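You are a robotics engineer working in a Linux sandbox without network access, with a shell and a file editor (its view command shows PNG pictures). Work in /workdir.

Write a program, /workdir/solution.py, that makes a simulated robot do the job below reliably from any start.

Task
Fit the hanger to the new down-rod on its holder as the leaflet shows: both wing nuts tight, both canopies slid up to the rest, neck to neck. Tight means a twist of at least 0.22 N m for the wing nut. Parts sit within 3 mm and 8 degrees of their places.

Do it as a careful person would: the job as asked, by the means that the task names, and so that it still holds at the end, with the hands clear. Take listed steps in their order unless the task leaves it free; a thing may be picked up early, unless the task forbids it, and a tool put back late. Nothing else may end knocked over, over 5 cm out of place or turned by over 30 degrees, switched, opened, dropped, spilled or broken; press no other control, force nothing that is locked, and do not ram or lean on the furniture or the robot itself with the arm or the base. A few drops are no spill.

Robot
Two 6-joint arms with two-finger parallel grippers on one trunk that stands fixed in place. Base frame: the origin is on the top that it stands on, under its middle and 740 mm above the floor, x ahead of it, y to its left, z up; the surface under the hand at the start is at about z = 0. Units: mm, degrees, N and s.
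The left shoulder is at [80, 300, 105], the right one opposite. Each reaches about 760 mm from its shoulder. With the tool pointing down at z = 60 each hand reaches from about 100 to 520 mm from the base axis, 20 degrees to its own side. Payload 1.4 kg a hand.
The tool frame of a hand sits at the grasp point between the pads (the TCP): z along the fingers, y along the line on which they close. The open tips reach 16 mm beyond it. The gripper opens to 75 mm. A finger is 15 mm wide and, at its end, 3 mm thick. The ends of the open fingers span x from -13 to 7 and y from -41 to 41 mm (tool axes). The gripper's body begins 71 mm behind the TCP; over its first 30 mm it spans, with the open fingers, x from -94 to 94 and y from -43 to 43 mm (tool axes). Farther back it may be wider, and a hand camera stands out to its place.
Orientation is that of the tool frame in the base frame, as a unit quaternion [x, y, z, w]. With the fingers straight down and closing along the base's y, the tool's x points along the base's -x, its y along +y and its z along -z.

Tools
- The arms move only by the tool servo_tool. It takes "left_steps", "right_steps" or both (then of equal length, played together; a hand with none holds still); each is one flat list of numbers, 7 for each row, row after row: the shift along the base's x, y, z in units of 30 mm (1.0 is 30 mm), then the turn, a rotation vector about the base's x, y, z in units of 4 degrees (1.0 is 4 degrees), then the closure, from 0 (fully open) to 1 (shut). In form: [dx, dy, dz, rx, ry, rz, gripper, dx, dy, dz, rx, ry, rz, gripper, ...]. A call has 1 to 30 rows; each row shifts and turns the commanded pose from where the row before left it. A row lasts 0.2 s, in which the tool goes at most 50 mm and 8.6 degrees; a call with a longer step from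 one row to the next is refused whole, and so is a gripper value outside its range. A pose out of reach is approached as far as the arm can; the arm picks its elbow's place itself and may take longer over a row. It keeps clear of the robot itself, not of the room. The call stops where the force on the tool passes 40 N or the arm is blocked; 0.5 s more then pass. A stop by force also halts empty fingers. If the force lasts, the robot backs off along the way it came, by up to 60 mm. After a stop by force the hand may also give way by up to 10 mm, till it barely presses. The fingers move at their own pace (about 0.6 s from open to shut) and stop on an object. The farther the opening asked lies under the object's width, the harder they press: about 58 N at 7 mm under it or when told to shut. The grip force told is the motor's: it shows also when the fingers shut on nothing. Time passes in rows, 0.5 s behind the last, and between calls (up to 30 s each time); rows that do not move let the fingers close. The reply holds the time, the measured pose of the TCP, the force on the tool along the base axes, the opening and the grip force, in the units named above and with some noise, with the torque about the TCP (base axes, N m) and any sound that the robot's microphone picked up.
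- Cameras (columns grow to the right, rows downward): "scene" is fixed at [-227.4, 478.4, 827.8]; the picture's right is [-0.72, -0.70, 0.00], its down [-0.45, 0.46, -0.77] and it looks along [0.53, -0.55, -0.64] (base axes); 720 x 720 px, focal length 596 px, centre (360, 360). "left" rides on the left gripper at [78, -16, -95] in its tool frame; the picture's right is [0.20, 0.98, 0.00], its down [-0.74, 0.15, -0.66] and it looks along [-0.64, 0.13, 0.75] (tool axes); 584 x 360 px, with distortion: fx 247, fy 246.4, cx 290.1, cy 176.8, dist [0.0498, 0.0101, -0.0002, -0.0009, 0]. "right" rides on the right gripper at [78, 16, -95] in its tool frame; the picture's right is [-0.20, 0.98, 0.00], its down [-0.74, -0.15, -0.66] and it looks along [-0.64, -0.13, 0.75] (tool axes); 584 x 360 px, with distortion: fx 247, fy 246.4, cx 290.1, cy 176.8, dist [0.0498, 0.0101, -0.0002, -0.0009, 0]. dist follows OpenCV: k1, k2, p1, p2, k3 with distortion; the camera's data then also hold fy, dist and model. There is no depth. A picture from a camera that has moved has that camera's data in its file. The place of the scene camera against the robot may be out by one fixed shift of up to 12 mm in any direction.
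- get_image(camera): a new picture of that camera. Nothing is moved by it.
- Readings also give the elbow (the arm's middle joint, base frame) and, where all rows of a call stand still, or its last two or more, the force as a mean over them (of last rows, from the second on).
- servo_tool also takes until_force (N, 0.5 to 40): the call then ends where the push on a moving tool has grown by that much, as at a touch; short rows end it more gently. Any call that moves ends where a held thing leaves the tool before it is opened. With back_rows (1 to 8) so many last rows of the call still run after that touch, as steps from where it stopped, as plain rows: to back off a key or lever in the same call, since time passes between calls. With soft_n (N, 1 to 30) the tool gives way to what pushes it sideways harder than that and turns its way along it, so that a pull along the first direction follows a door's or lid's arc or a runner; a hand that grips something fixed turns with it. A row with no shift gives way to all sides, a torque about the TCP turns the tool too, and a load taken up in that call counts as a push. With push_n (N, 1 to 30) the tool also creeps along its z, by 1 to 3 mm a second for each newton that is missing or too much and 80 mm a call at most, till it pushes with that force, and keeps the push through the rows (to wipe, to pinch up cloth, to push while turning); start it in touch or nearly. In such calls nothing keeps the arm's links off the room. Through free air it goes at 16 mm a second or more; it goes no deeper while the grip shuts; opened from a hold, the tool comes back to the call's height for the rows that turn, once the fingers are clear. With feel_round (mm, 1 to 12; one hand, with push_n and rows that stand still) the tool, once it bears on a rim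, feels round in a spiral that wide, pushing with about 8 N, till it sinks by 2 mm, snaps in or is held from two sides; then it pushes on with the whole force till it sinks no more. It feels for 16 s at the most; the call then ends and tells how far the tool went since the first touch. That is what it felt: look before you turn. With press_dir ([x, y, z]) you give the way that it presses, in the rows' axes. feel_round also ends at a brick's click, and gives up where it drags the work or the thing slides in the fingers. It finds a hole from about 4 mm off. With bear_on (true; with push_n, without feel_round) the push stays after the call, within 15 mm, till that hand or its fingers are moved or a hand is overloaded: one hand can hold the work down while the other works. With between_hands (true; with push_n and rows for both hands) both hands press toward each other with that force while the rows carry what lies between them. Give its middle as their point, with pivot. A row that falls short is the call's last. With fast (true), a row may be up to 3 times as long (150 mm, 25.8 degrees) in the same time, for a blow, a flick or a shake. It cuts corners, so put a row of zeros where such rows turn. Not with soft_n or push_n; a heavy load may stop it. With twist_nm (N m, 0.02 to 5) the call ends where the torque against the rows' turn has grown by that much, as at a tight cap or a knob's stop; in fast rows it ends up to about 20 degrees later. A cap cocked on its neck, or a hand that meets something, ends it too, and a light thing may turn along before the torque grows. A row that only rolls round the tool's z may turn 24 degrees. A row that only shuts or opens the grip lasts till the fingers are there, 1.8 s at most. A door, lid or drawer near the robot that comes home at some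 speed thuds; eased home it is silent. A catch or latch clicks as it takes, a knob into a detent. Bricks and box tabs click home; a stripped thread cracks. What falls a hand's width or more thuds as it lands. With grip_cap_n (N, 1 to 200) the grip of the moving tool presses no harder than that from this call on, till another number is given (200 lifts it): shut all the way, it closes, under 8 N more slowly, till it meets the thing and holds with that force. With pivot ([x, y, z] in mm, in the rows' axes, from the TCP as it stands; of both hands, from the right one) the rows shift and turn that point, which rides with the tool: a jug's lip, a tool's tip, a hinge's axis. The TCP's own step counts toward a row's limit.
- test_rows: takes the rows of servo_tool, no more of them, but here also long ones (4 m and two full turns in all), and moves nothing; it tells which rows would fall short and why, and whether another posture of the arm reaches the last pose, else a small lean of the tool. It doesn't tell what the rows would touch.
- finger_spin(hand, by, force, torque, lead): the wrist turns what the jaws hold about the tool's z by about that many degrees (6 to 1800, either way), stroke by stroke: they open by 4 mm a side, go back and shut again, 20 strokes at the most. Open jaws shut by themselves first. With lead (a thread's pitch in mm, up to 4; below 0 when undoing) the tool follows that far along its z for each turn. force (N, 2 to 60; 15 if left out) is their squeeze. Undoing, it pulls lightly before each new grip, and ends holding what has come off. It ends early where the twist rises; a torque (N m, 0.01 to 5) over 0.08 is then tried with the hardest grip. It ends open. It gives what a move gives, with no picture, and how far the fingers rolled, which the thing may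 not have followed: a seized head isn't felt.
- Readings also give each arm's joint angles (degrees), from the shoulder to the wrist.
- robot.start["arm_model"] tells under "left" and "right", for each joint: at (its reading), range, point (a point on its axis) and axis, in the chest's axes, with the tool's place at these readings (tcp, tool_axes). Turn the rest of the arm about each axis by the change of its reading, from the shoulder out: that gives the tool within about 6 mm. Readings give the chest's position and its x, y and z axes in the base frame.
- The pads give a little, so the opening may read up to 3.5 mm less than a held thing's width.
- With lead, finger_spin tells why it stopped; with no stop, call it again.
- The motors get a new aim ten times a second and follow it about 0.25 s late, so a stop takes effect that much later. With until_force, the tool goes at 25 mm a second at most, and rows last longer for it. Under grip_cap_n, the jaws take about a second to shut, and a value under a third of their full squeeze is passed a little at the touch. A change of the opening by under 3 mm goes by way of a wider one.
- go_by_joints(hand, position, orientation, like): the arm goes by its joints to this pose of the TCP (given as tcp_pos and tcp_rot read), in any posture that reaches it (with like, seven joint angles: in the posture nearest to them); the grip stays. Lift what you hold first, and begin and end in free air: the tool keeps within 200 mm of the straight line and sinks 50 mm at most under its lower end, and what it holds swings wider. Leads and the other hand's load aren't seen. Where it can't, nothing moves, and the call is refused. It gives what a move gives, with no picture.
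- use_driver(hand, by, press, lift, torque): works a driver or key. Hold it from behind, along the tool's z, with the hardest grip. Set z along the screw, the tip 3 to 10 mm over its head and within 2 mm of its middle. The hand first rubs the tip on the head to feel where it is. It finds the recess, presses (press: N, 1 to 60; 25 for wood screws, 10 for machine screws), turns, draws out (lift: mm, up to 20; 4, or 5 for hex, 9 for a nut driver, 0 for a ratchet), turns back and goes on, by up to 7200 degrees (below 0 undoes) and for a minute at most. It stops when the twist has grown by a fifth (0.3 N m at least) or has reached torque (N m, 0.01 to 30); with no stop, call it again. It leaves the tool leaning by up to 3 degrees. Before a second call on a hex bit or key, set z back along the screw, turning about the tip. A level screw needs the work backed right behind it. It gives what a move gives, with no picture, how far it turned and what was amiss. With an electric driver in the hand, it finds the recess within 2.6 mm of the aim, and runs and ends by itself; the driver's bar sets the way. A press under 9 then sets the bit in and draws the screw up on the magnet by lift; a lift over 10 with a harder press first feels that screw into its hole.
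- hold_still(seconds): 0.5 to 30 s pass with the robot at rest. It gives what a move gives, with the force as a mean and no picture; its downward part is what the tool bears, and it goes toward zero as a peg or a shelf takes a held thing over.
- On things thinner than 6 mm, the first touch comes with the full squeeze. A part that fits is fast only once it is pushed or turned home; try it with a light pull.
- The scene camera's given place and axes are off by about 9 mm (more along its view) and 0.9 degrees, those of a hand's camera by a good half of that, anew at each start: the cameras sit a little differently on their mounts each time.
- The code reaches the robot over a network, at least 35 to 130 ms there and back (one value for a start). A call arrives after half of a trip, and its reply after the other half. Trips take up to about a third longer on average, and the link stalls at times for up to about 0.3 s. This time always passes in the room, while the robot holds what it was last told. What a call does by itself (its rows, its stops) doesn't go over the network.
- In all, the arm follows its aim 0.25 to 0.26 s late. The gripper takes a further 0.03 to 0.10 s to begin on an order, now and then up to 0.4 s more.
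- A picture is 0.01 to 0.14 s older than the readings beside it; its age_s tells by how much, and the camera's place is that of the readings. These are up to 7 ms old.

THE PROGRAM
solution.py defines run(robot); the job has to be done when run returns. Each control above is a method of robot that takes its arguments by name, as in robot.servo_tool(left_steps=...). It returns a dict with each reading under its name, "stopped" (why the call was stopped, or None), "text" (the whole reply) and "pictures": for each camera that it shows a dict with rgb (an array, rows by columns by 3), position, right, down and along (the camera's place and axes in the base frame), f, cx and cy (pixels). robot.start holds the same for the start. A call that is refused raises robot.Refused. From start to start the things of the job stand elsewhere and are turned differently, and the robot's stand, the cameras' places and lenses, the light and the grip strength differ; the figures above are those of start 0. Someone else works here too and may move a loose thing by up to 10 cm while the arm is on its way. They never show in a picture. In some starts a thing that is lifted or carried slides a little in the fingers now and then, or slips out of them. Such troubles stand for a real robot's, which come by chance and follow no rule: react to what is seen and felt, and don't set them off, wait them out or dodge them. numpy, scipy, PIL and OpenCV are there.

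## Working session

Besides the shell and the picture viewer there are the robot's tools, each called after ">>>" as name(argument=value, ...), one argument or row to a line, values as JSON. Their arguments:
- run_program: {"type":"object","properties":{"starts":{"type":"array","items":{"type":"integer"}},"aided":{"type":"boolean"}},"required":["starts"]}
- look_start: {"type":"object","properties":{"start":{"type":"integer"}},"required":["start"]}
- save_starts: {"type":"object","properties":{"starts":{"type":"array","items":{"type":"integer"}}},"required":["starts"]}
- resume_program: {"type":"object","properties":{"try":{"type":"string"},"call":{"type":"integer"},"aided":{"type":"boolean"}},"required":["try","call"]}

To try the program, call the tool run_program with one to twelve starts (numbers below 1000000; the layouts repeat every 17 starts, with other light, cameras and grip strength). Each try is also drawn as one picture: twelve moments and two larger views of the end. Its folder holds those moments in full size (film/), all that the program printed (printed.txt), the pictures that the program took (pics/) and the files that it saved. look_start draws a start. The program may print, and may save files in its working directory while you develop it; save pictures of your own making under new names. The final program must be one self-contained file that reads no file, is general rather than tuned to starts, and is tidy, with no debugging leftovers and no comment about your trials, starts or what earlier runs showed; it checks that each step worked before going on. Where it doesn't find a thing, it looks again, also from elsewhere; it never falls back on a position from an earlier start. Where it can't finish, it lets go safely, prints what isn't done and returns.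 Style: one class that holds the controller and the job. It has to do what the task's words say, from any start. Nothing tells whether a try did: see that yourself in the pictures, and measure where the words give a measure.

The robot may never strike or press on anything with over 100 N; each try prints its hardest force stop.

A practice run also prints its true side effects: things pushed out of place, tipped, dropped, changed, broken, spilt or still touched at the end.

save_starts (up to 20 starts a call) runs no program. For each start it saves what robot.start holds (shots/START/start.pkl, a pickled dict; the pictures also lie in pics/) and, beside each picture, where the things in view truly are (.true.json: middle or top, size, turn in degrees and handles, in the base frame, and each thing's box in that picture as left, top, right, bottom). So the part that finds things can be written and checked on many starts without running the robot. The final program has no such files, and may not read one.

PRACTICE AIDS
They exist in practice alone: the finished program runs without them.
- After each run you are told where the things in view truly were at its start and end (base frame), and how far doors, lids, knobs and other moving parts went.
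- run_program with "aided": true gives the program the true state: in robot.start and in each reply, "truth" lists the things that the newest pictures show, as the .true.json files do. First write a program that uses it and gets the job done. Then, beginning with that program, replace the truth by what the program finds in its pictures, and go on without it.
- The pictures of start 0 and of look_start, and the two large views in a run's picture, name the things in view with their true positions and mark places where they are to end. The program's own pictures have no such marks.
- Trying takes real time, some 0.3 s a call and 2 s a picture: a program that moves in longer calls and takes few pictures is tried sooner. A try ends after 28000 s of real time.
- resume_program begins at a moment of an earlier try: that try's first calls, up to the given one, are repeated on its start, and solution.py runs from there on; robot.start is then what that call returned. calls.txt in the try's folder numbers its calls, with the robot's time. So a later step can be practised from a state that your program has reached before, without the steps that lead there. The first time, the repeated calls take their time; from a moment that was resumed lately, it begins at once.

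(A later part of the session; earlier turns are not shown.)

```bash
cd /workdir && cat src/c_vision.py src/c_w_finding.py
```

```text
# --------------------------------------------------------------------------
# Pictures and the edges of meshes in them
# --------------------------------------------------------------------------


def lens_of(picture):
    return Record(focal=np.array([picture["f"], picture.get("fy", picture["f"])], float),
                  centre=np.array([picture["cx"], picture["cy"]], float),
                  warp=np.array(picture.get("dist", np.zeros(5)), float), size=picture["rgb"].shape[1::-1])


def camera_of(picture):
    axes = np.array([picture["right"], picture["down"], picture["along"]], float).T
    return pose(picture["position"], Rotation.from_matrix(axes).as_matrix())


def to_pixels(lens, local):
    """Pixels of points given in the camera's frame."""
    flat = local[..., :2] / np.maximum(local[..., 2:], 1.0)
    k1, k2, p1, p2, k3 = lens.warp
    x, y = flat[..., 0], flat[..., 1]
    square = np.minimum(x * x + y * y, 4.0)
    scale = 1 + square * (k1 + square * (k2 + square * k3))
    warped = np.stack([x * scale + 2 * p1 * x * y + p2 * (square + 2 * x * x),
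                       y * scale + 2 * p2 * x * y + p1 * (square + 2 * y * y)], -1)
    return warped * lens.focal + lens.centre - 0.5


def project(view, points):
    return to_pixels(view.lens, (np.asarray(points, float) - view.camera[:3, 3]) @ view.camera[:3, :3])


def rays_of(lens, pixels):
    """Directions (x, y, 1) in the camera's frame."""
    matrix = np.array([[lens.focal[0], 0, lens.centre[0] - 0.5], [0, lens.focal[1], lens.centre[1] - 0.5], Z])
    pixels = np.asarray(pixels, float)
    flat = cv2.undistortPointsIter(pixels.reshape(-1, 1, 2), matrix, lens.warp, None, None, (1, 12, 0))
    return np.c_[flat.reshape(-1, 2), np.ones(len(flat))].reshape(pixels.shape[:-1] + (3,))


def in_frame(lens, pixels, border=3):
    return ((pixels >= border) & (pixels < np.array(lens.size) - 1 - border)).all(-1)


def sample(image, pixels, method=cv2.INTER_LINEAR):
    """The image's values at pixels (rows, columns, 2)."""
    pixels = pixels.astype(np.float32)
    return cv2.remap(image, pixels[..., 0], pixels[..., 1], method, borderMode=cv2.BORDER_REPLICATE)


def cast(scene, rays):
    """For rays (x, y, 1) from the origin of the scene's frame: the depth of the first face and its index."""
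    facing = np.einsum("ij,ij->i", scene.normals, scene.quads[:, 0])
    flat = scene.quads[..., :2] / np.maximum(scene.quads[..., 2:], 1e-3)
    low, high = rays[:, :2].min(0), rays[:, :2].max(0)
    faces = np.flatnonzero((facing < 0) & (scene.quads[..., 2].max(1) > 0)
                           & (flat.max(1) >= low).all(1) & (flat.min(1) <= high).all(1))
    depth, first = np.full(len(rays), np.inf), np.full(len(rays), -1)
    if len(faces):
        quads, directions = scene.quads[faces], rays.astype(np.float32)
        walls = unit(np.cross(np.roll(quads, -1, 1), quads)).astype(np.float32)
        inside = directions @ walls[:, 0].T >= -1e-6
        for corner in range(1, 4):
            inside &= directions @ walls[:, corner].T >= -1e-6
        ray, face = np.nonzero(inside)
        face = faces[face]
        along = facing[face] / np.minimum(np.einsum("ij,ij->i", scene.normals[face], rays[ray]), -1e-9)
        order = np.argsort(-along)
        depth[ray[order]], first[ray[order]] = along[order], face[order]
    return depth, first


def outline(view, mesh, frame, around=None, spacing=3.0, border=3):
    """Visible points on the mesh's edges, each with its normal in the picture and what lies on either side."""
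    to_camera = inverse(view.camera)
    body = placed(mesh, to_camera @ frame)
    front = np.einsum("ijk,ik->ij", body.sides, body.edges[:, 0]) < 0
    crease = np.einsum("ij,ij->i", body.sides[:, 0], body.sides[:, 1]) < 0.82
    edges = np.flatnonzero(((front[:, 0] != front[:, 1]) | (crease & front.all(1)))
                           & (body.edges[..., 2].min(1) > 15))
    ends = to_pixels(view.lens, body.edges[edges])
    counts = np.minimum(np.linalg.norm(ends[:, 1] - ends[:, 0], axis=1), 600) / spacing
    counts = np.diff(np.floor(np.r_[0, np.cumsum(counts)] + 0.5)).astype(int)
    edge = np.repeat(edges, counts)
    share = (np.arange(len(edge)) - np.repeat(np.cumsum(counts) - counts, counts) + 0.5) / np.repeat(counts, counts)
    step = body.edges[edge, 1] - body.edges[edge, 0]
    local = body.edges[edge, 0] + share[:, None] * step
    pixels = to_pixels(view.lens, local)
    keep = np.flatnonzero(in_frame(view.lens, pixels, border))
    if view.hidden is not None and len(keep) and border > 0:
        keep = keep[sample(view.hidden, pixels[None, keep], cv2.INTER_NEAREST)[0] == 0]
    if not len(keep):
        return None
    edge, share, step, local, pixels = edge[keep], share[keep], step[keep], local[keep], pixels[keep]
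    tangent = unit(to_pixels(view.lens, local + 0.05 * unit(step)) - pixels)
    normals = np.c_[tangent[:, 1], -tangent[:, 0]]
    scene = body if around is None else joined(body, placed(around, to_camera))
    rays = local / local[:, 2:]
    aside = np.c_[normals / view.lens.focal, np.zeros(len(rays))]
    depth, face = (a.reshape(3, -1) for a in cast(scene, np.concatenate([rays, rays - aside, rays + aside])))
    materials = np.r_[scene.materials, MAT][face[1:]]
    facing = np.r_[scene.normals, [to_camera[:3, 2]]][face[1:]]
    with np.errstate(invalid="ignore"):
        jump = ~(np.abs(depth[1] - depth[2]) < 5)
    folded = (facing[0] * facing[1]).sum(1) < 0.85
    seen = (depth[0] > local[:, 2] - 0.6) & (face[1:].max(0) >= 0) & ((materials[0] != materials[1]) | folded | jump)
    if not seen.any():
        return None
    points = mesh.edges[edge, 0] + share[:, None] * (mesh.edges[edge, 1] - mesh.edges[edge, 0])
    return Record(points=points[seen], pixels=pixels[seen], normals=normals[seen], materials=materials.T[seen],
                  edge=edge[seen], share=share[seen], weight=elbow_room(pixels[seen], normals[seen], spacing))


def elbow_room(pixels, normals, spacing):
    """A weight for each point of an outline: low where another edge runs too close beside it to be told apart."""
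    a, b = cKDTree(pixels).query_pairs(2.5 + spacing / 2, output_type="ndarray").T
    apart = np.abs(((pixels[a] - pixels[b]) * normals[a]).sum(1))
    crowded = (np.abs((normals[a] * normals[b]).sum(1)) > 0.97) & (apart > 0.6) & (apart < 2.8)
    weight = np.ones(len(pixels))
    weight[np.r_[a[crowded], b[crowded]]] = 0.15
    return weight


def profiles(view, line, reach):
    """The colours across the outline in steps of half a pixel, and those steps."""
    steps = np.arange(-2 * reach - 4, 2 * reach + 4.5) / 2
    across = line.pixels[:, None] + steps[:, None] * line.normals[:, None]
    along = (line.normals @ [[0, 1], [-1, 0]])[:, None]
    colours = sum(sample(view.rgb, across + k * along, cv2.INTER_CUBIC).astype(np.float32) for k in (-0.8, 0, 0.8))
    return cv2.GaussianBlur(colours / 3, (5, 1), 1.0), steps


REDNESS = np.array([0, 1, 0, 1, 0, 1, 0, 0])


def find_edges(view, line, reach):
    """For each point of the outline: how far along its normal the picture's edge lies, and how clear it is."""
    colours, steps = profiles(view, line, reach)
    slope = colours[:, 2:] - colours[:, :-2]
    red, green, blue = slope.transpose(2, 0, 1)
    strength = np.sqrt((red + green + blue) ** 2 / 9 + 2 * (red - green) ** 2 + (green - blue) ** 2)
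    expected = REDNESS[line.materials[:, 1]] - REDNESS[line.materials[:, 0]]
    expected = expected * (line.materials.min(1) == MAT)
    warmth = (colours[..., 0] - colours[..., 1]) / (colours.mean(2) + 20)
    change = expected[:, None] * (warmth[:, 8:] - warmth[:, :-8])
    likely = np.where(expected[:, None] != 0, np.clip(change / 0.12, 0.02, 1), 1.0)
    before, middle, after = strength[:, 2:-4], strength[:, 3:-3], strength[:, 4:-2]
    clarity = middle / (colours.mean(2)[:, 4:-4] * 0.04 + 3)
    score = np.where((middle >= before) & (middle > after), clarity / (1 + clarity / 4), 0) * likely
    best = (score * np.exp(-0.5 * (steps[4:-4] / (0.7 * reach)) ** 2)).argmax(1)
    rows = np.arange(len(best))
    a, b, c = before[rows, best], middle[rows, best], after[rows, best]
    offsets = steps[4:-4][best] + 0.25 * np.clip((c - a) / np.maximum(2 * b - a - c, 1e-6), -1, 1)
    return offsets, np.clip((score[rows, best] - 0.5) / 1.5, 0, 1)


def edge_jacobian(view, line, points, pivot):
    """How the outline moves along its normals as its points shift (mm) and turn (degrees) about the pivot."""
    pixels = project(view, points)
    slope = np.stack([((project(view, points + 0.1 * axis) - pixels) * line.normals).sum(1) / 0.1
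                      for axis in np.eye(3)], 1)
    return np.c_[slope, np.radians(np.cross(points - pivot, slope))]


def edge_field(view, blur):
    """The direction of the picture's edges as a doubled angle, of length 1 on a clear edge, spread by blur pixels."""
    if blur not in view.fields:
        if 0 not in view.fields:
            colours = cv2.GaussianBlur(view.rgb.astype(np.float32), (0, 0), 0.8)
            floor = (colours.mean(2) * 0.025 + 1.5) ** 2
            mixed = cv2.transform(colours, np.array([[1 / 3, 1 / 3, 1 / 3], [1.4, -1.4, 0], [0, 1, -1]]))
            dx, dy = (cv2.Sobel(mixed, -1, k, 1 - k, scale=1 / 8) for k in (1, 0))
            xx, xy, yy = (dx * dx).sum(2), (dx * dy).sum(2), (dy * dy).sum(2)
            peak = cv2.dilate(xx + yy, np.ones((3, 3)))
            view.fields[0] = np.dstack([xx - yy, 2 * xy]) / (peak + floor)[..., None]
            if view.hidden is not None:
                view.fields[0][view.hidden > 0] = 0
        if blur:
            view.fields[blur] = cv2.GaussianBlur(view.fields[0], (0, 0), blur) * np.hypot(1, blur)
    return view.fields[blur]


def edge_scores(view, points, normals, blur):
    """How well edges run through the points (trials, count, 3) across these normals, for each point."""
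    pixels = project(view, points)
    field = sample(edge_field(view, blur), pixels)
    doubled = np.stack([normals[..., 0] ** 2 - normals[..., 1] ** 2, 2 * normals[..., 0] * normals[..., 1]], -1)
    return np.minimum((field * doubled).sum(-1), 1) * in_frame(view.lens, pixels, 1)


def lattice(*axes):
    return np.stack(np.meshgrid(*axes, indexing="ij"), -1).reshape(-1, len(axes))


def subset(line, keep):
    return Record(**{name: values[keep] for name, values in vars(line).items()})


# --------------------------------------------------------------------------
# Fitting poses. A spread is a matrix (6, n) that takes n unit errors to a step of the pose.
# --------------------------------------------------------------------------


def spread_of(*sizes):
    return np.diag(np.array(sizes, float))


def trial_scores(views, lines, frame, steps, blur):
    """The number of outline points that lie on edges, for each step away from the frame."""
    rotations = Rotation.from_rotvec(np.radians(steps[:, 3:])).as_matrix() @ frame[:3, :3]
    scores = np.zeros(len(steps))
    for view, line in zip(views, lines):
        if line is not None:
            points = line.points.astype(np.float32) @ rotations.transpose(0, 2, 1).astype(np.float32)
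            scores += edge_scores(view, points + (frame[:3, 3] + steps[:, :3])[:, None], line.normals, blur).sum(1)
    return scores


def search(views, lines, frame, spread, blurs, count=1500, seed=0):
    """The errors within the spread with which the outlines match the edges best, by narrowing random trials."""
    chance = np.random.default_rng(seed)
    basis = np.linalg.svd(spread, full_matrices=False)[2]
    trials = chance.normal(0, 1.2, (2 * count, len(basis)))
    for stage, blur in enumerate(blurs):
        scores = trial_scores(views, lines, frame, trials @ basis @ spread.T, blur)
        scores *= 1 - 0.004 * (trials ** 2).sum(1)
        best = trials[np.argsort(-scores)[:count // (25 * (stage + 1))]]
        pairs = best[chance.integers(len(best), size=(3, count))]
        trials = np.r_[best, pairs[0] + 0.25 * (pairs[1] - pairs[2])
                       + chance.normal(0, 0.12 / (stage + 1), pairs[0].shape)]
    return best[0] @ basis


def fit(views, mesh, frame, spread, reaches=(4, 2, 2), around=None, errors=None, spacing=3.0, keep=None, drift=0.0):
    """Bring the mesh's outline onto the edges in the views, near the frame within the spread.

    Each view's camera may stand off its given place by about drift.
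    """
    own = spread.shape[1]
    errors = np.r_[np.zeros(own) if errors is None else errors, np.zeros(3 * len(views))]
    firmness, support, total = np.eye(len(errors)), 0.0, 0
    for reach in reaches:
        current, found = nudged(frame, spread @ errors[:own]), []
        for k, view in enumerate(views):
            drifts = drift * np.eye(3, len(errors), own + 3 * k)
            view = Record(**{**vars(view), "camera": shifted(view.camera, -drifts @ errors)})
            line = outline(view, mesh[k] if isinstance(mesh, list) else mesh, current, around, spacing)
            if line is not None and keep is not None:
                line = subset(line, keep(line)) if keep(line).any() else None
            if line is not None:
                slopes = edge_jacobian(view, line, apply(current, line.points), current[:3, 3])
                slopes = slopes @ spread @ np.eye(own, len(errors)) + slopes[:, :3] @ drifts
                found.append((slopes, *find_edges(view, line, reach), line.weight))
        if not found:
            break
        slopes, offsets, clarity, room = (np.concatenate(column) for column in zip(*found))
        step = np.zeros(len(errors))
        for tolerance in np.maximum(reach * np.array([0.7, 0.5, 0.35, 0.25, 0.25]), 0.7):
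            weights = room * clarity / (1 + ((offsets - slopes @ step) / tolerance) ** 2) ** 2 * spacing / 3
            firmness = np.eye(len(errors)) + (slopes.T * weights) @ slopes
            step = np.linalg.solve(firmness, slopes.T @ (weights * offsets) - errors)
        errors = errors + step
        support, total = (room * clarity * (np.abs(offsets - slopes @ step) < 0.9)).sum(), room.sum()
    errors, doubt = errors[:own], np.linalg.inv(firmness)[:own, :own]
    return Record(frame=nudged(frame, spread @ errors), errors=errors, doubt=doubt, support=support, total=total,
                  share=support / max(total, 1), spread=spread @ np.linalg.cholesky(doubt))


def widened(spread, *more):
    """The spread of the sum of independent errors, with six columns at most."""
    axes, sizes, _ = np.linalg.svd(np.hstack([spread, *more]), full_matrices=False)
    return (axes * sizes)[:, sizes > 1e-3]


def root_of(doubt):
    """The spread that has this covariance."""
    return np.linalg.cholesky(doubt + 1e-6 * np.eye(6))


def seen_from(frame, spread):
    """A spread given in the frame's axes, in the outer axes."""
    return np.r_[frame[:3, :3] @ spread[:3], frame[:3, :3] @ spread[3:]]


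def locate(views, kind, frame, spread, around, drift=0.0):
    """Fit a part in the views; where its pose is too loosely known for that, search first."""
    loose = np.linalg.norm(spread[:3], 2) + np.radians(np.linalg.norm(spread[3:], 2)) * min(kind.radius, 50) / 2
    loose *= views[0].lens.focal[0] / np.linalg.norm(frame[:3, 3] - views[0].camera[:3, 3])
    errors = None
    if loose > 2.5:
        lines = [outline(view, kind.mesh, frame, around, spacing=2 + kind.radius / 20) for view in views]
        blurs = (4, 2, 1, 1) if loose > 12 else (2, 1, 1)
        errors = search(views, lines, frame, spread, blurs, int(np.clip(60 * loose, 300, 1200)))
    return fit(views, kind.mesh, frame, spread, (3, 2, 2), around, errors, 2 + kind.radius / 60, drift=drift)


def fit_bench(view, mesh, frame, spread, around):
    """Fit the bench in a hand's view; the more loosely its pose is known, the wider the search that goes before."""
    line, fits = outline(view, mesh, frame, spacing=8, border=-30), []
    loose = 0 if line is None else np.median(np.linalg.norm(
        edge_jacobian(view, line, apply(frame, line.points), frame[:3, 3]) @ spread, axis=1))
    for seed in range(4 if loose > 5 else 1):
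        blurs, reaches = ((8, 6, 4, 3, 2), (8, 6, 4, 3, 2, 2)) if loose > 5 else ((3, 2, 1), (4, 2))
        errors = search([view], [line], frame, spread, blurs, int(min(250 * loose, 1500)), seed) if loose > 1.2 else None
        fits.append(fit([view], mesh, frame, spread, reaches, around, errors, spacing=4))
        fits[-1].loose = loose
        if fits[-1].share > 0.72:
            break
    return max(fits, key=lambda found: found.support * found.share)


def find_bench(view):
    """Where the bench stands in the frame of this distant view's camera pose."""
    best = (-np.inf, None)
    for y in np.arange(-500, 501, 125):
        for yaw in (-8, -4, 0, 4, 8):
            frame = pose((450, y, 0), turn(Z, yaw))
            line = outline(view, BENCH_MESH, frame, spacing=6, border=-100)
            if line is not None:
                steps = lattice(np.arange(-100, 101, 6), np.arange(-63, 64, 6), *[[0]] * 4)
                scores = trial_scores([view], [line], frame, steps, 2)
                best = max(best, (scores.max(), shifted(frame, steps[scores.argmax(), :3])), key=lambda pair: pair[0])
    spread = spread_of(6, 6, 8, 0.6, 0.6, 1.2)
    errors = search([view], [outline(view, BENCH_MESH, best[1], spacing=5)], best[1], spread, (2, 1, 1), 600)
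    return fit([view], BENCH_MESH, best[1], spread, (3, 2, 2), errors=errors)
# --------------------------------------------------------------------------
# Finding loose parts by their colours
# --------------------------------------------------------------------------

MAT_MESH = box(-470, 262, -755, 375, -1, 0, MAT)


def solid_mesh(solids):
    """Boxes round the solids."""
    return joined(*[placed(box(*np.repeat(solid[12:15], 2) * ([-1, 1] * 3), OTHER),
                           pose(solid[:3], solid[3:12].reshape(3, 3).T)) for solid in solids])


def flat_view(view):
    """The view without its lens's distortion."""
    lens = Record(**{**vars(view.lens), "warp": np.zeros(5)})
    rays = np.dstack([(np.dstack(np.meshgrid(*map(np.arange, lens.size))) + 0.5 - lens.centre) / lens.focal,
                      np.ones(lens.size[::-1])])
    pixels = to_pixels(view.lens, 10 * rays)
    hidden = sample(view.hidden, pixels, cv2.INTER_NEAREST) | ~in_frame(view.lens, pixels, 0)
    return Record(rgb=sample(view.rgb, pixels), lens=lens, camera=view.camera, hidden=hidden, screens=view.screens)


def paint(image, view, mesh):
    """Paint the materials of the mesh's faces into a view without distortion."""
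    local = placed(mesh, inverse(view.camera))
    front = (np.einsum("ij,ij->i", local.normals, local.quads[:, 0]) < 0) & (local.quads[..., 2].max(1) > 10)
    for quad, material in zip(local.quads[front], local.materials[front]):
        if quad[:, 2].min() < 10:
            quad = np.linspace(quad, np.roll(quad, -1, 0), 200, axis=1).reshape(-1, 3)
            quad = quad[quad[:, 2] > 10]
        if len(quad):
            cv2.fillConvexPoly(image, np.round(to_pixels(view.lens, quad) * 8).astype(np.int32), int(material), shift=3)
    return image


def log_colours(rgb):
    """For each pixel its redness, blueness and brightness, as logarithms."""
    logs = np.log(cv2.GaussianBlur(rgb.astype(np.float32), (0, 0), 0.8) + 6)
    return cv2.transform(logs, np.array([[1, -1, 0], [0, -1, 1], [0.3, 0.6, 0.1]]))


# For each material its redness, blueness and brightness: the ends of their range, and their scatter. Brightness counts
# against the mat nearby, and so does the mat's own colour; OTHER is the blend at an edge between mat and wood.
SHADES = {MAT: [(-0.02, -0.01, 0.05), (0.02, 0.01, -0.25), (0.03, 0.025, 0.2)],
          WOOD: [(0.09, -0.15, 0), (0.31, -0.46, 0), (0.05, 0.06, 0.7)],
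          OTHER: [(-0.2, -0.13, 0), (0.24, -0.31, 0), (0.05, 0.06, 0.7)],
          STEEL: [(0, 0, -0.3), (0, 0, 0.8), (0.055, 0.05, 0.25)],
          BRASS: [(0.05, -0.43, 0), (0.25, -1.45, -0.3), (0.09, 0.09, 0.7)],
          RUBBER: [(0, 0, -0.5), (0, 0, -2), (0.055, 0.05, 0.2)],
          BROWN: [(0.18, -0.1, -0.3), (0.55, -0.5, -1.1), (0.05, 0.06, 0.45)]}
PART_MATERIALS = (STEEL, BRASS, RUBBER, BROWN)
CELL = 2.5
LEVELS = np.array([1.5, 6, 11, 17, 25, 35, 47])


def likeness(colours, material):
    start, end, scatter = np.array(SHADES[material], np.float32)
    along, offset = (end - start) / scatter, (colours - start) / scatter
    offset -= np.clip(offset @ along / (along @ along), 0, 1)[..., None] * along
    return 1 / (1 + np.einsum("...i,...i", offset, offset) / 4) ** 3


def material_chances(view):
    """For a view without distortion: how surely each pixel shows each part material, and where that can be told."""
    labels = np.full(view.hidden.shape, OTHER, np.uint8)
    for mesh in (MAT_MESH, BENCH_MESH):
        paint(labels, view, mesh)
    labels[(paint(view.hidden * OTHER, view, view.screens) > 0)] = OTHER
    near = {label: cv2.dilate(np.uint8(labels == label), np.ones((7, 7))) for label in (MAT, WOOD, OTHER)}
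    mat, colours = (labels == MAT) & (near[WOOD] + near[OTHER] == 0), log_colours(view.rgb)
    if mat.sum() < 1500:
        return None
    paled = np.interp(colours[mat, 2], (4.7, 5.2, 5.5), (1, 0.75, 0.2))
    colours[..., :2] -= np.median(colours[mat, :2] - np.outer(paled, (-0.21, -0.14)), 0)
    weight = np.float32(mat * (0.02 + (colours[..., 0] < -0.04) * (colours[..., 1] > -0.3)))
    sums = cv2.resize(np.dstack([colours * weight[..., None], weight]), None, fx=1 / 8, fy=1 / 8, interpolation=cv2.INTER_AREA)
    sums = cv2.GaussianBlur(sums, (0, 0), 2) + 0.01 * cv2.GaussianBlur(sums, (0, 0), 10)
    nearby = cv2.resize(sums[..., :3] / (sums[..., 3:] + 1e-20), view.lens.size)
    usual = 0.03 + 2 * near[MAT] * likeness(colours - nearby, MAT)
    colours[..., 2] -= nearby[..., 2]
    usual += near[WOOD] * (2 * likeness(colours, WOOD) + near[MAT] * likeness(colours, OTHER))
    chances = np.dstack([likeness(colours, material) for material in PART_MATERIALS])
    return chances / (chances + usual[..., None]), 1 - near[OTHER]


def ground_under(points):
    """The height of the mat or the wood under each point (x, y)."""
    solids = WOODEN_SOLIDS[WOODEN_SOLIDS[:, 11] > 0.99]
    inside = (np.abs(points[:, None, :2] - solids[:, :2]) < solids[:, 12:14]).all(2)
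    return (inside * (solids[:, 2] + solids[:, 14])).max(1)


def colour_map(views, spots):
    """For a grid of cells around the spots and for levels above the ground, how surely the views show each material."""
    axes = [np.arange(low - 15, high + 15, CELL) for low, high in zip(spots.min(0)[:2], spots.max(0)[:2])]
    cells = lattice(*axes)
    cells = np.c_[cells, ground_under(cells)].astype(np.float32)
    sums, weights = np.zeros((len(cells), len(LEVELS), 4), np.float32), np.full((len(cells), len(LEVELS)), 0.25)
    walls = WOODEN_SOLIDS[(WOODEN_SOLIDS[:, 14] > 19) & (WOODEN_SOLIDS[:, 15] == 0)]
    for view in map(flat_view, views):
        found, eye = material_chances(view), view.camera[:3, 3]
        ranges = np.linalg.norm(cells - eye, axis=1)
        own = np.flatnonzero((ranges < 480) & ((cells - eye) @ view.camera[:3, 2] > 60))
        own = own[in_frame(view.lens, project(view, cells[own]), -20)]
        own = own[~screened(walls, eye[None], cells[own] + 12 * Z)[0]]
        for part in np.array_split(own, len(own) // 30000 + 1) if found and len(own) else ():
            pixels = project(view, cells[part, None] + LEVELS[:, None] * Z)
            weight = in_frame(view.lens, pixels, 1) * sample(found[1], pixels, cv2.INTER_NEAREST)
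            weight = weight * np.minimum((280 / ranges[part, None]) ** 3, 1.5)
            sums[part] += sample(found[0], pixels) * weight[..., None]
            weights[part] += weight
    shape = tuple(map(len, axes))
    return Record(cells=cells.reshape(*shape, 3), free=np.ones(shape, bool),
                  chances=np.float32(sums / weights[..., None]).reshape(*shape, len(LEVELS), 4))


def surface_points(mesh, count):
    quads, chance = mesh.quads, np.random.default_rng(0)
    areas = np.linalg.norm(np.cross(quads[:, 2] - quads[:, 0], quads[:, 3] - quads[:, 1]), axis=1)
    quads = quads[chance.choice(len(quads), count, p=areas / areas.sum())]
    a, b = chance.uniform(size=(2, count, 1))
    return (1 - a) * ((1 - b) * quads[:, 0] + b * quads[:, 1]) + a * ((1 - b) * quads[:, 3] + b * quads[:, 2])


def filled(chances, margin, points):
    """For each cell, the mean of the padded chances (levels, rows, columns) at these points from it."""
    rows, columns = np.array(chances.shape[1:]) - 2 * margin
    steps = zip(np.abs(points[:, 2:] - LEVELS).argmin(1), *(np.round(points[:, :2].T / CELL).astype(int) + margin))
    return sum(chances[level, i:i + rows, j:j + columns] for level, i, j in steps) / len(points)


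def proposals(stock, kind):
    """The places where the colour map fills a part of this kind but not its surroundings, with the likeliest poses."""
    margin, chance = int(kind.radius / CELL) + 7, np.random.default_rng(0)
    chances = stock.chances[..., PART_MATERIALS.index(kind.mesh.materials[0])].transpose(2, 0, 1)
    chances = np.pad(chances, ((0, 0), (margin, margin), (margin, margin)))
    frames, scores, rests = [], [], []
    for number, rest in enumerate(kind.rests):
        inside = apply(rest, surface_points(kind.mesh, 70))
        around = apply(rest, surface_points(kind.mesh, 2000)) + ring(circle(10, 2000), 0)
        around = around[distances(moved(kind.solids, rest), around).min(0) > 6]
        around = around[chance.integers(len(around), size=70)]
        period = 360 / kind.turns if abs(rest[2, 2]) > 0.99 else 360
        for yaw in np.linspace(0, period, max(int(period * kind.radius / 450), 1), endpoint=False):
            spin = pose(rotation=turn(Z, yaw))
            scores.append(filled(chances, margin, apply(spin, inside)) - filled(chances, margin, apply(spin, around)))
            frames.append(spin @ rest)
            rests.append(number)
    scores, rests = np.array(scores), np.array(rests)
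    best = scores.max(0) * stock.free
    while best.max() > 0.04:
        peak = np.unravel_index(best.argmax(), best.shape)
        apart = np.linalg.norm(stock.cells[..., :2] - stock.cells[peak][:2], axis=2)
        local, cells = scores[:, apart < 12], stock.cells[apart < 12]
        order = np.argsort(-local.max(1))
        picks = [k for number in range(len(kind.rests)) for k in order[rests[order] == number][:3 if number else 1]]
        yield Record(score=best[peak], frames=[shifted(frames[k], cells[local[k].argmax()]) for k in picks],
                     scores=local.max(1)[picks])
        best *= stock.free & (apart > 12 + kind.radius / 3)


def cross_out(stock, thing):
    """Take the room of a known thing out of the search."""
    cells = stock.cells.reshape(-1, 3)
    near = np.flatnonzero(np.linalg.norm(cells - thing.frame[:3, 3], axis=1) < thing.kind.radius + 30)
    for height in range(2, 40, 6):
        gaps = distances(moved(thing.kind.solids, thing.frame), cells[near] * [1, 1, 0] + height * Z).min(0)
        stock.free.flat[near[gaps < 3]] = False


def views_on(views, kind, frame, around, count=3):
    """The views that show most of a part at this pose, the nearest first."""
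    merits = []
    for view in views:
        local = apply(inverse(view.camera), frame[:3, 3])
        near = local[2] > 40 and np.linalg.norm(local) < 520 and in_frame(view.lens, to_pixels(view.lens, local), -20)
        line = outline(view, kind.mesh, frame, around) if near else None
        merits.append(0 if line is None else len(line.points) * (local[2] / np.linalg.norm(local)) / np.linalg.norm(local))
    return [views[k] for k in np.argsort(merits)[::-1][:count] if merits[k] > 0.3 * max(merits)]


def identify(views, kind, proposal, around):
    """The best fit of the part's edges near the proposed poses, resting flat or leaning on something."""
    views, fits = views_on(views, kind, proposal.frames[0], around, 3 + int(kind.radius / 45)), []
    shift, yaw = 2.2 + kind.corners.max(0) / 12, min(8, 300 / kind.radius)
    tries = [(frame, False, 0.85 if number else 1.0) for number, frame in enumerate(proposal.frames)
             if proposal.scores[number] > 0.6 * proposal.score]
    balls = apply(proposal.frames[0], kind.balls[:, :3]) + 0.5 * Z
    if (distances(WOODEN_SOLIDS, balls) < kind.balls[:, 3] + 4).any():
        tries += [(shifted(proposal.frames[0], lift * Z), True, 0.8) for lift in (0, 5)]
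    for frame, leaning, trust in tries if views else ():
        if leaning:
            spread = seen_from(frame, spread_of(*shift[:2], 4, 18, min(14, 350 / kind.radius), yaw))
            frame, spread = locate(views, kind, frame, spread, around, 1).frame, spread / 3
        else:
            spread = np.c_[seen_from(frame, spread_of(*shift, 0, 0, 0))[:, :3] * [[1], [1], [0.15], [1], [1], [1]],
                           spread_of(0, 0, 0, 0.5, 0.5, yaw / trust ** 4)[:, 3:]]
        fits.append(locate(views, kind, frame, spread, around, 1))
        fits[-1].leaning, fits[-1].merit = leaning, trust * fits[-1].support * fits[-1].share
        if fits[-1].share > 0.8:
            break
    return max(fits, key=lambda found: found.merit, default=None)
```

```bash
cd /workdir && cat src/d_planning.py && sed -n 1,330p src/e_job.py
```

```text
# --------------------------------------------------------------------------
# Clearance and paths
# --------------------------------------------------------------------------

UPPER_ARM = block(-40, 40, -50, 50, -40, 300)


def carried(frames, balls):
    """The middles of balls that ride with frames: (frames, balls, 3)."""
    return balls[:, :3] @ frames[:, :3, :3].transpose(0, 2, 1) + frames[:, None, :3, 3]


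def gaps_to(solids, points, radii, beyond=60.0):
    """For each set of balls its least distance to the solids, up to beyond."""
    gaps = np.full(len(points), beyond)
    middles = points.mean(1)
    spans = (np.linalg.norm(points - middles[:, None], axis=2) + radii).max(1)
    near = distances(solids, middles) < spans + beyond
    for solid, sets in zip(solids[:, None], near):
        if sets.any():
            found = distances(solid, points[sets].reshape(-1, 3)).reshape(-1, len(radii))
            gaps[sets] = np.minimum(gaps[sets], (found - radii).min(1))
    return gaps


def clearance(root, joints, balls, solids, spare=0.0):
    """The least gap of the arm and the tool's balls to the solids and the table; all but the fingertips keep spare."""
    frames = link_frames(root, np.atleast_2d(joints))
    low = balls[:, 2] > -30
    arm = np.concatenate([carried(frames[:, link], link_balls) for link, link_balls in LINK_BALLS], 1)
    groups = [(carried(frames[:, 6], balls[part]), balls[part, 3]) for part in (low, ~low)]
    groups.append((arm, np.concatenate([link_balls[:, 3] for _, link_balls in LINK_BALLS])))
    gaps = [np.minimum(gaps_to(solids, points, radii), (points[..., 2] - radii).min(1))
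            for points, radii in groups]
    upper_arm = np.linalg.inv(frames[:, 1]) @ frames[:, 6]
    own = gaps_to(UPPER_ARM, carried(upper_arm, balls[~low]), balls[~low, 3])
    return np.minimum(gaps[0], np.min([*gaps[1:], own], 0) - spare)


def arm_solids(frames):
    return np.concatenate([moved(UPPER_ARM, frames[1]), block(-100, 35, -50, 50, -40, 285, frames[2]),
                           block(-80, 45, -60, 60, -40, 110, frames[3]), block(-100, 105, -65, 65, -200, TIP, frames[6])])


def through(postures, step=2.5):
    """Postures in small steps along straight lines in joint space."""
    path = [np.array(postures[:1])]
    for start, end in zip(postures, postures[1:]):
        count = int(np.abs((end - start) * [1, 1, 1, 0.6, 0.6, 0.35]).max() / step) + 1
        path.append(np.linspace(start, end, count + 1)[1:])
    return np.concatenate(path)


def free_path(root, start, goal, balls, solids, wanted=25.0):
    """A path in joint space that keeps the wanted gap, or near its ends the gap that these have; else None."""
    ends = np.minimum(clearance(root, [start, goal], balls, solids) - 1, wanted)
    chance = np.random.default_rng(0)
    for attempt in range(150):
        if attempt < 7:
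            lift = np.array([0, -4.0 * attempt, 0, 0, 0, 0])
            vias = [start + lift, goal + lift]
        else:
            spread = np.array([8, 14, 14, 16, 10, 15]) * (0.5 + attempt / 100)
            vias = [start + share * (goal - start) + chance.normal([0, -20, 8, 0, 0, 0], spread)
                    for share in np.sort(chance.uniform(-0.2, 1.2, 2)).clip(0, 1)]
            first, last = chance.normal([0, -4, 1, 0, 0, 0], [1.5, 2, 2, 2, 0, 0], (2, 6))
            vias = [start + first, *vias, goal + last]
        path = through([start, *np.clip(vias, JOINT_LOW + 3, JOINT_HIGH - 3), goal] if attempt else [start, goal])
        places = tool_at(root, path)[:, :3, 3]
        need = np.minimum(ends[:, None] + 0.2 * np.linalg.norm(places - places[[0, -1], None], axis=2), wanted).min(0)
        need -= np.abs(need) * 0.5 * min(1, attempt // 20 / 4)
        if all((clearance(root, path[k::4], balls, solids) >= need[k::4]).all() for k in (2, 0, 1, 3) if k < len(path)):
            return path
    return None


def between(start, end, count):
    """Poses along the straight line from start, which is left out, to end."""
    step = difference(end, start)
    return np.array([nudged(start, step * (k + 1) / count) for k in range(count)])


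# --------------------------------------------------------------------------
# Grasps
# --------------------------------------------------------------------------


def grasps_of(kind, frame):
    """Tool poses that pinch the part where it lies, and the width of each."""
    if kind.holds:
        tools, widths = frame @ np.array([hold for hold, _ in kind.holds]), np.array([width for _, width in kind.holds])
        return tools[tools[:, 2, 2] < -0.2], widths[tools[:, 2, 2] < -0.2]
    pinches = kind.pinches[np.abs(kind.pinches[:, 3:6] @ frame[2, :3]) < 0.72]
    points, closing = apply(frame, pinches[:, :3]), pinches[:, 3:6] @ frame[:3, :3].T
    down = unit(closing * closing[:, 2:] - Z)
    tools = np.tile(np.eye(4), (len(TILTS), len(pinches), 1, 1))
    for tool, tilt in zip(tools, TILTS):
        tool[:, :3, :3] = np.stack([np.cross(closing, down), closing, down], -1) @ turn(Y, -tilt)
        pads = {depth: pad_point(tilt, depth) for depth in set(pinches[:, 7])}
        tool[:, :3, 3] = points - np.einsum("nij,nj->ni", tool[:, :3, :3], [pads[depth] for depth in pinches[:, 7]])
    return tools.reshape(-1, 4, 4), np.tile(pinches[:, 6], len(TILTS))


def all_shifted(frames, shifts):
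    frames = np.array(frames)
    frames[..., :3, 3] += shifts
    return frames


def backed(tools, distance):
    """Tool poses drawn back along the fingers."""
    return all_shifted(tools, -distance * tools[..., :3, 2])


def visits(tools, away):
    """The stages through which a hand comes to these poses and leaves them, each with the gap wanted there."""
    lifted = all_shifted(tools, 2.5 * Z)
    return [(lifted, 2.5), (backed(lifted, 10), 8), (backed(tools, 40), 15), (all_shifted(tools, away), 10)]
# --------------------------------------------------------------------------
# The controller and the job
# --------------------------------------------------------------------------

DEAD_BAND = np.array([0.07, 0.23, 0.16, 0.42, 0.38, 0.45])
LEAST_STEP = np.array([0.02, 0.02, 0.025, 0.04, 0.05, 0.12])
BASE_PLAY = 0.12
WRIST_PLAY = np.array([0, 0, 0, 0.2, 0.2, 0])
# An arm's errors: joint offsets, give under gravity, passing slack, and its foot's shift and tilt.
OFFSETS, GIVE, SLACK, FOOT = slice(0, 6), slice(6, 12), slice(12, 18), slice(18, 23)
USUAL_ERRORS = np.r_[np.zeros(6), 0, 0.035, 0.07, 0.15, 0.2, 0, np.zeros(8), -1, 0, -0.6]
ERROR_SIZES = np.r_[1.6, 1.6, 1.8, 2.8, 2.6, 2.8, 0.001, 0.015, 0.05, 0.12, 0.15, 0.1,
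                    0.11, 0.07, 0.08, 0.09, 0.09, 0.12, 9, 3, 2, 0.3, 0.4]
STAND_SIZES = np.array([14.0, 14.0, 1.0])
WATCHED = slice(-6, None)
VIEW_NOISE = spread_of(0.15, 0.15, 0.15, 0.04, 0.04, 0.04)
GRIP_DOUBT = spread_of(0.6, 0.3, 0.6, 0.7, 1.5, 1.5)
SLIDE = spread_of(3, 0.3, 3, 1, 7, 1)
BOLT_PLAY = np.c_[spread_of(0.25, 0.25, 0.1, 0, 0, 1), [0.3, 0, 0, 0, 0.8, 0], [0, -0.3, 0, 0.8, 0, 0]]
ROD_PLAY = np.c_[spread_of(0.3, 0.4, 0.3, 0.05, 1, 0.01), [0.8, 0, 0, 0, 0, 0.34]]
PARKED = np.array([70.0, -25, 105, 70, 0, 0])
TIGHT = 0.4
UNSEEN = block(-380, 200, -740, 360, 0, 48)
SPOTS = lattice(np.arange(-370, 211, 20), np.arange(-710, 331, 20), [14])
PECKS = np.array([[0, 0], [0, 0], [0.8, 0], [-0.8, 0], [0, 0.7], [0, -0.7], [1.5, 0], [-1.5, 0]])


class Trouble(Exception):
    """A step did not work as meant."""


class Missing(Trouble):
    """A part is not where it was last seen."""


class HangerFitter:
    """All poses are kept in the bench's frame; only readings and aims are in the robot's base frame."""

    def __init__(self, robot):
        self.robot = robot
        self.errors = np.r_[np.zeros(3), USUAL_ERRORS, USUAL_ERRORS, np.zeros(6)]
        self.sizes = np.r_[STAND_SIZES, ERROR_SIZES, ERROR_SIZES, np.zeros(6)]
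        self.watched = None
        self.doubt = np.diag(self.sizes ** 2)
        self.arms = {}
        for k, hand in enumerate(HANDS):
            reading = self.reading_in(robot.start, hand)
            self.arms[hand] = Record(
                name=hand, index=3 + len(ERROR_SIZES) * k + np.arange(len(ERROR_SIZES)), aim=reading, closure=0.0,
                joints=joints_for(ROOTS[hand], reading), play=0.0, bias=np.zeros(6),
                load=None, parked=PARKED * [1 - 2 * k, 1, 1, 1, 1, 1],
                given_mount=inverse(reading) @ camera_of(robot.start["pictures"][hand]), mount=None)
        self.note(robot.start)
        self.things, self.bolts, self.rod, self.chance = [], [], None, np.random.default_rng(0)
        self.unknown = UNSEEN

    # ---- where the arms truly are ----

    @staticmethod
    def reading_in(reply, hand):
        return pose(reply[hand + "_tcp_pos"], Rotation.from_quat(reply[hand + "_tcp_rot"]).as_matrix())

    def note(self, reply):
        self.reply = reply
        for hand, arm in self.arms.items():
            self.note_pose(arm, self.reading_in(reply, hand))
            arm.width = reply[hand + "_gripper_width"]
            arm.force = np.array(reply[hand + "_contact_force"])

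    def note_pose(self, arm, reading):
        """Take a new reading; what was known of the joints' slack fades as they move."""
        joints = joints_for(ROOTS[arm.name], reading)
        keep = np.ones(len(self.errors))
        keep[arm.index[SLACK]] = np.exp(-np.abs(joints - arm.joints).max() / 25 - np.abs(joints - arm.joints) / 8)
        self.errors *= keep
        self.doubt = self.doubt * np.outer(keep, keep) + np.diag((1 - keep ** 2) * self.sizes ** 2)
        arm.play = np.clip(arm.play + joints[0] - arm.joints[0], -BASE_PLAY, BASE_PLAY)
        arm.joints, arm.reading = joints, reading

    def root(self, arm, errors=None):
        errors = self.errors if errors is None else errors
        foot = errors[arm.index[FOOT]]
        stand = pose((*errors[:2], 0), turn(Z, errors[2]))
        return stand @ ROOTS[arm.name] @ pose(foot[:3], turn([*foot[3:], 0]))

    def joint_errors(self, arm, joints, errors=None):
        own = (self.errors if errors is None else errors)[arm.index]
        torques = gravity_torques(joints)
        return own[OFFSETS] + own[GIVE] * torques + own[SLACK] + WRIST_PLAY * np.tanh(torques / 0.15)

    def posture(self, arm, errors=None):
        return arm.joints + self.joint_errors(arm, arm.joints, errors) - arm.play * np.eye(6)[0]

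    def tool(self, arm, errors=None):
        return tool_at(self.root(arm, errors), self.posture(arm, errors))

    def picture(self, arm):
        picture = self.robot.get_image(camera=arm.name)["pictures"][arm.name]
        self.note_pose(arm, camera_of(picture) @ inverse(arm.given_mount))
        view = Record(rgb=picture["rgb"], lens=lens_of(picture), camera=arm.mount, fields={}, width=arm.width, arm=arm)
        view.hidden = None if arm.mount is None else gripper_mask(view, np.eye(4), arm.width)
        return view

    def find_mount(self, arm, views):
        """Where the camera sits on the gripper, from the fingers in views at several openings."""
        def rim(line):
            return (line.materials[:, 0] != line.materials[:, 1]) & (line.points[:, 2] > -45)

        shifts, scores = lattice(*[np.arange(-15, 15.1, 1.5)] * 3), 0
        for view in views:
            view.camera = arm.given_mount
            line = outline(view, finger_mesh(view.width), np.eye(4))
            line = subset(line, rim(line) & (line.points[:, 2] > -25))
            scores = scores + edge_scores(view, line.points - shifts[:, None], line.normals, 3).sum(1)
        centre = pose(arm.given_mount[:3, 3])
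        found = fit(views, [placed(finger_mesh(view.width), inverse(centre)) for view in views], centre,
                    spread_of(4, 4, 4, 0.3, 0.3, 0.3), (5, 3, 2, 2), keep=lambda line: rim(
                        Record(materials=line.materials, points=apply(centre, line.points))),
                    errors=np.r_[-shifts[scores.argmax()] / 4, 0, 0, 0])
        arm.mount = centre @ inverse(found.frame) @ arm.given_mount
        return found.share

    def camera_slopes(self, arm, point):
        """How a point that rides with the camera moves and turns with each of the errors."""
        tool, slopes = self.tool(arm), np.zeros((6, len(self.errors)))
        rider = inverse(tool) @ pose(point)
        for k in (0, 1, 2, *arm.index):
            errors = self.errors.copy()
            errors[k] += 0.01
            slopes[:, k] = difference(self.tool(arm, errors) @ rider, tool @ rider) / 0.01
        return slopes

    def unsureness(self, arm):
        """How far the tool may be from where it is thought to be."""
        slopes = self.camera_slopes(arm, self.tool(arm)[:3, 3])[:3]
        return min(1.5 * np.sqrt(np.linalg.eigvalsh(slopes @ self.doubt @ slopes.T)[-1]), 35.0)

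    def absorb(self, found, slopes, spread, doubt):
        """Update the errors from a fit within the spread, whose pose depends on them by the slopes."""
        gain = doubt @ np.linalg.solve(spread, slopes).T
        self.errors = self.errors + gain @ found.errors
        self.doubt = doubt - gain @ (np.eye(6) - found.doubt) @ gain.T
        if self.watched:
            self.watched.frame = nudged(self.watched.frame, self.errors[WATCHED])
            self.watched.spread = root_of(self.doubt[WATCHED, WATCHED])
        self.errors[WATCHED] = 0

    def place_camera(self, arm, view):
        """Set the view's camera from the readings, and improve it and the arm's errors from the bench's edges."""
        camera = view.camera = self.tool(arm) @ arm.mount
        centre = pose(camera[:3, 3])
        slopes = -self.camera_slopes(arm, camera[:3, 3])
        mesh, around = placed(BENCH_MESH, inverse(centre)), self.scenery(bench=False)
        more = np.zeros(len(self.errors))
        more[arm.index] = 0.3 * ERROR_SIZES
        best = None
        for doubt in (self.doubt, self.doubt + np.diag(more ** 2)):
            spread = root_of(slopes @ doubt @ slopes.T + VIEW_NOISE ** 2)
            found = fit_bench(view, mesh, centre, spread, around)
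            needed = max(np.interp(found.loose, (1.5, 5), (0.45, 0.6)), best[0].share + 0.1 if best else 0)
            if found.share > needed and found.support > np.interp(found.loose, (1.5, 8), (20, 110)):
                best = found, slopes, spread, doubt
            if found.loose > 8 or found.share > 0.58 or found.total < 200:
                break
        view.anchored = best is not None
        view.found = best[0] if best else found  #dev
        if best:
            self.absorb(*best)
            view.camera = nudged(camera, -best[2] @ best[0].errors)
        view.tool = view.camera @ inverse(arm.mount)
        return view

    def scenery(self, without=(), bench=True):
        meshes = [placed(thing.kind.mesh, thing.frame) for thing in self.things
                  if not any(thing is skipped for skipped in without)] + [BENCH_MESH] * bench
        return joined(*meshes) if meshes else None

    def look(self, arm):
        view = self.picture(arm)
        self.carry_along(arm, self.tool(arm))
        self.place_camera(arm, view)
        self.carry_along(arm, view.tool)
        return view

    @staticmethod
    def carry_along(arm, tool):
        if arm.load:
            arm.load.thing.frame = tool @ arm.load.grip

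    def calibrate(self):
        """Find the cameras' true mounts from pictures of the fingers at several openings."""
        views = {hand: [] for hand in HANDS}
        for closure in (0.0, 0.5, 0.8, 1.0):
            rows = [0.0] * 6 + [closure]
            self.note(self.robot.servo_tool(left_steps=rows * 3, right_steps=rows * 3))
            for hand, arm in self.arms.items():
                arm.closure = closure
                views[hand].append(self.picture(arm))
        for hand, arm in self.arms.items():
            self.find_mount(arm, views[hand])

    # ---- moving ----

    def send(self, arm, aims, still=0, **options):
        """Play a row for each aim, then rows that stand still. False where the robot stopped short."""
        rows, last = [], arm.aim
        for aim in aims:
            step = difference(aim, last)
            count = int(max(np.linalg.norm(step[:3]) / 48, np.linalg.norm(step[3:]) / 8.4)) + 1
            rows += [np.r_[step[:3] / 30 / count, step[3:] / 4 / count, arm.closure]] * count
            last = aim
        rows += [np.r_[np.zeros(6), arm.closure]] * still
        for first in range(0, len(rows), 30):
            steps = {arm.name + "_steps": np.concatenate(rows[first:first + 30]).tolist()}
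            self.note(self.robot.servo_tool(**steps, **options))
            if self.reply["stopped"] or "out of reach" in self.reply["text"]:
                arm.aim = arm.reading
                return False
        arm.aim = last
        return True

    def follow(self, arm, postures, still=0, **options):
        """Go through true postures, each joint's aim leading by what its friction holds it back."""
        wanted = postures - self.joint_errors(arm, postures)
        wanted = postures - self.joint_errors(arm, wanted)
        aims, last, play, way = [], arm.joints - arm.play * np.eye(6)[0], arm.play, np.zeros(6)
        for joints in wanted:
            moving = np.abs(joints - last) > LEAST_STEP
            way, last = np.where(moving, np.sign(joints - last), way), np.where(moving, joints, last)
            play = way[0] * BASE_PLAY if way[0] else play
            aims.append(joints + arm.bias + way * DEAD_BAND + play * np.eye(6)[0])
        return self.send(arm, tool_at(ROOTS[arm.name], np.array(aims)), still, **options)

    def other(self, arm):
        return self.arms[HANDS[arm.name == "left"]]

    def stand(self):
        return pose((*self.errors[:2], 0), turn(Z, self.errors[2]))

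    def obstacles(self, arm, without=(), planning=False):
        """All that this arm must keep off; when planning, the other arm counts as parked."""
        other = self.other(arm)
        loads = [held.load.thing for held in self.arms.values() if held.load]
        things = [moved(thing.kind.solids, thing.frame) for thing in self.things
                  if not any(thing is skipped for skipped in (*without, *loads))]
        links = link_frames(self.root(other), other.parked if planning else self.posture(other))
        return np.concatenate([BENCH_SOLIDS, moved(ROBOT_SOLIDS, self.stand()), arm_solids(links), self.unknown] + things)

    def balls(self, arm):
        balls = gripper_balls(arm.name, arm.width)
        if arm.load:
            own = arm.load.thing.kind.balls
            balls = np.r_[balls, np.c_[apply(arm.load.grip, own[:, :3]), own[:, 3]]]
        return balls

    def travel(self, arm, goal, still=0):
        """Go to a tool pose through free air, the slower the nearer anything is."""
        root, balls, solids = self.root(arm), self.balls(arm), self.obstacles(arm)
        path = free_path(root, self.posture(arm), joints_for(root, goal), balls, solids, 22 + self.unsureness(arm))
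        if path is None:
            raise Trouble("no free way")
        tools = tool_at(root, path)
        lengths = np.linalg.norm(np.diff(carried(tools, balls), axis=0), axis=2).max(1)
        turns = np.linalg.norm(turn_of(tools[1:, :3, :3] @ tools[:-1, :3, :3].transpose(0, 2, 1)), axis=1)
        speeds = np.clip(8 + 1.2 * clearance(root, path, balls, solids), 10, 45)
        times = np.r_[0, np.cumsum(np.maximum(lengths / speeds[1:], turns / 7.5))]
        ramp = np.linspace(0, 1, int(times[-1]) + 4)[1:]
        ramp = np.cumsum(np.minimum(np.minimum(ramp, ramp[::-1]) * len(ramp) / 3, 1))
        postures = np.stack([np.interp(ramp / ramp[-1] * times[-1], times, column) for column in path.T], 1)
        if not self.follow(arm, postures, still):
            raise Trouble("the arm was stopped on its way")

    def park(self, arm):
        if np.abs(self.posture(arm) - arm.parked).max() > 5:
            self.travel(arm, tool_at(self.root(arm), arm.parked))

    def glide(self, arm, goal, speed=6.0, still=0, **options):
        """Go straight to a tool pose, by speed millimetres a row."""
        step = difference(goal, self.tool(arm))
        count = int(max(np.linalg.norm(step[:3]), 2 * np.linalg.norm(step[3:])) / speed) + 1
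        return self.follow(arm, joints_for(self.root(arm), between(self.tool(arm), goal, count)), still, **options)

    def settle(self, arm, goal, way=-Z, tolerance=0.45, tries=8):
        """Bring the tool to a pose, more closely across the way than along it; every move scatters a little."""
        for attempt in range(tries):
            error = difference(goal, self.tool(arm))[:3]
            along = error @ way
            if np.hypot(np.linalg.norm(error - along * way), along / 2.5) < tolerance * (1 + attempt / 10):
                break
            if not self.glide(arm, goal, still=2):
                raise Trouble("the hand was stopped")
            arm.bias += 0.25 * np.clip(joints_for(self.root(arm), goal) - self.posture(arm), -0.5, 0.5)

    def set_jaws(self, arm, opening, still=2, **options):
        arm.closure = float(np.clip(1 - opening / OPEN, 0, 1))
        self.send(arm, [], still, **options)

    def shut(self, arm, force):
        for _ in range(4):
            before = arm.width
            self.set_jaws(arm, 0, still=2, grip_cap_n=force)
            if abs(arm.width - before) < 0.5 or self.reply[arm.name + "_gripper_force"] > 0.5 * min(force, 50):
                break

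    # ---- choosing poses ----

    def reach_costs(self, arm, tools):
        """The postures for tool poses, and a cost that grows as they near the joints' limits."""
        joints = joints_for(self.root(arm), tools)
        margin = joint_margin(joints - self.joint_errors(arm, arm.joints))
        return joints, np.where(margin > 3, np.maximum(14 - margin, 0) ** 2 / 40, np.inf)

    def pose_costs(self, arm, stages, opening, solids, extra=np.zeros((0, 4))):
        """Costs for hands that pass through stages: pairs of tool poses and the gap wanted there."""
        costs, balls = 0, np.r_[gripper_balls(arm.name, opening), extra]
        stages = [(*self.reach_costs(arm, tools), gap) for tools, gap in stages]
        costs = np.max([cost for _, cost, _ in stages], 0)
        for joints, _, wanted in stages:
            left = np.flatnonzero(np.isfinite(costs))
            if len(left):
                unique, back = np.unique(joints[left].round(2), axis=0, return_inverse=True)
                gaps = clearance(self.root(arm), unique, balls, solids, spare=4.0)[back.ravel()]
                costs[left] += np.where(gaps > 1.2, 3 * np.maximum(1 - gaps / wanted, 0) ** 2, np.inf)
        return costs

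    def lookouts(self, arm, points, near, far, unlike=(), steep=50):
        """Batches of tool poses from which the camera sees one of the points, the handiest first.

        Those that look along a direction in unlike come last.
        """
```

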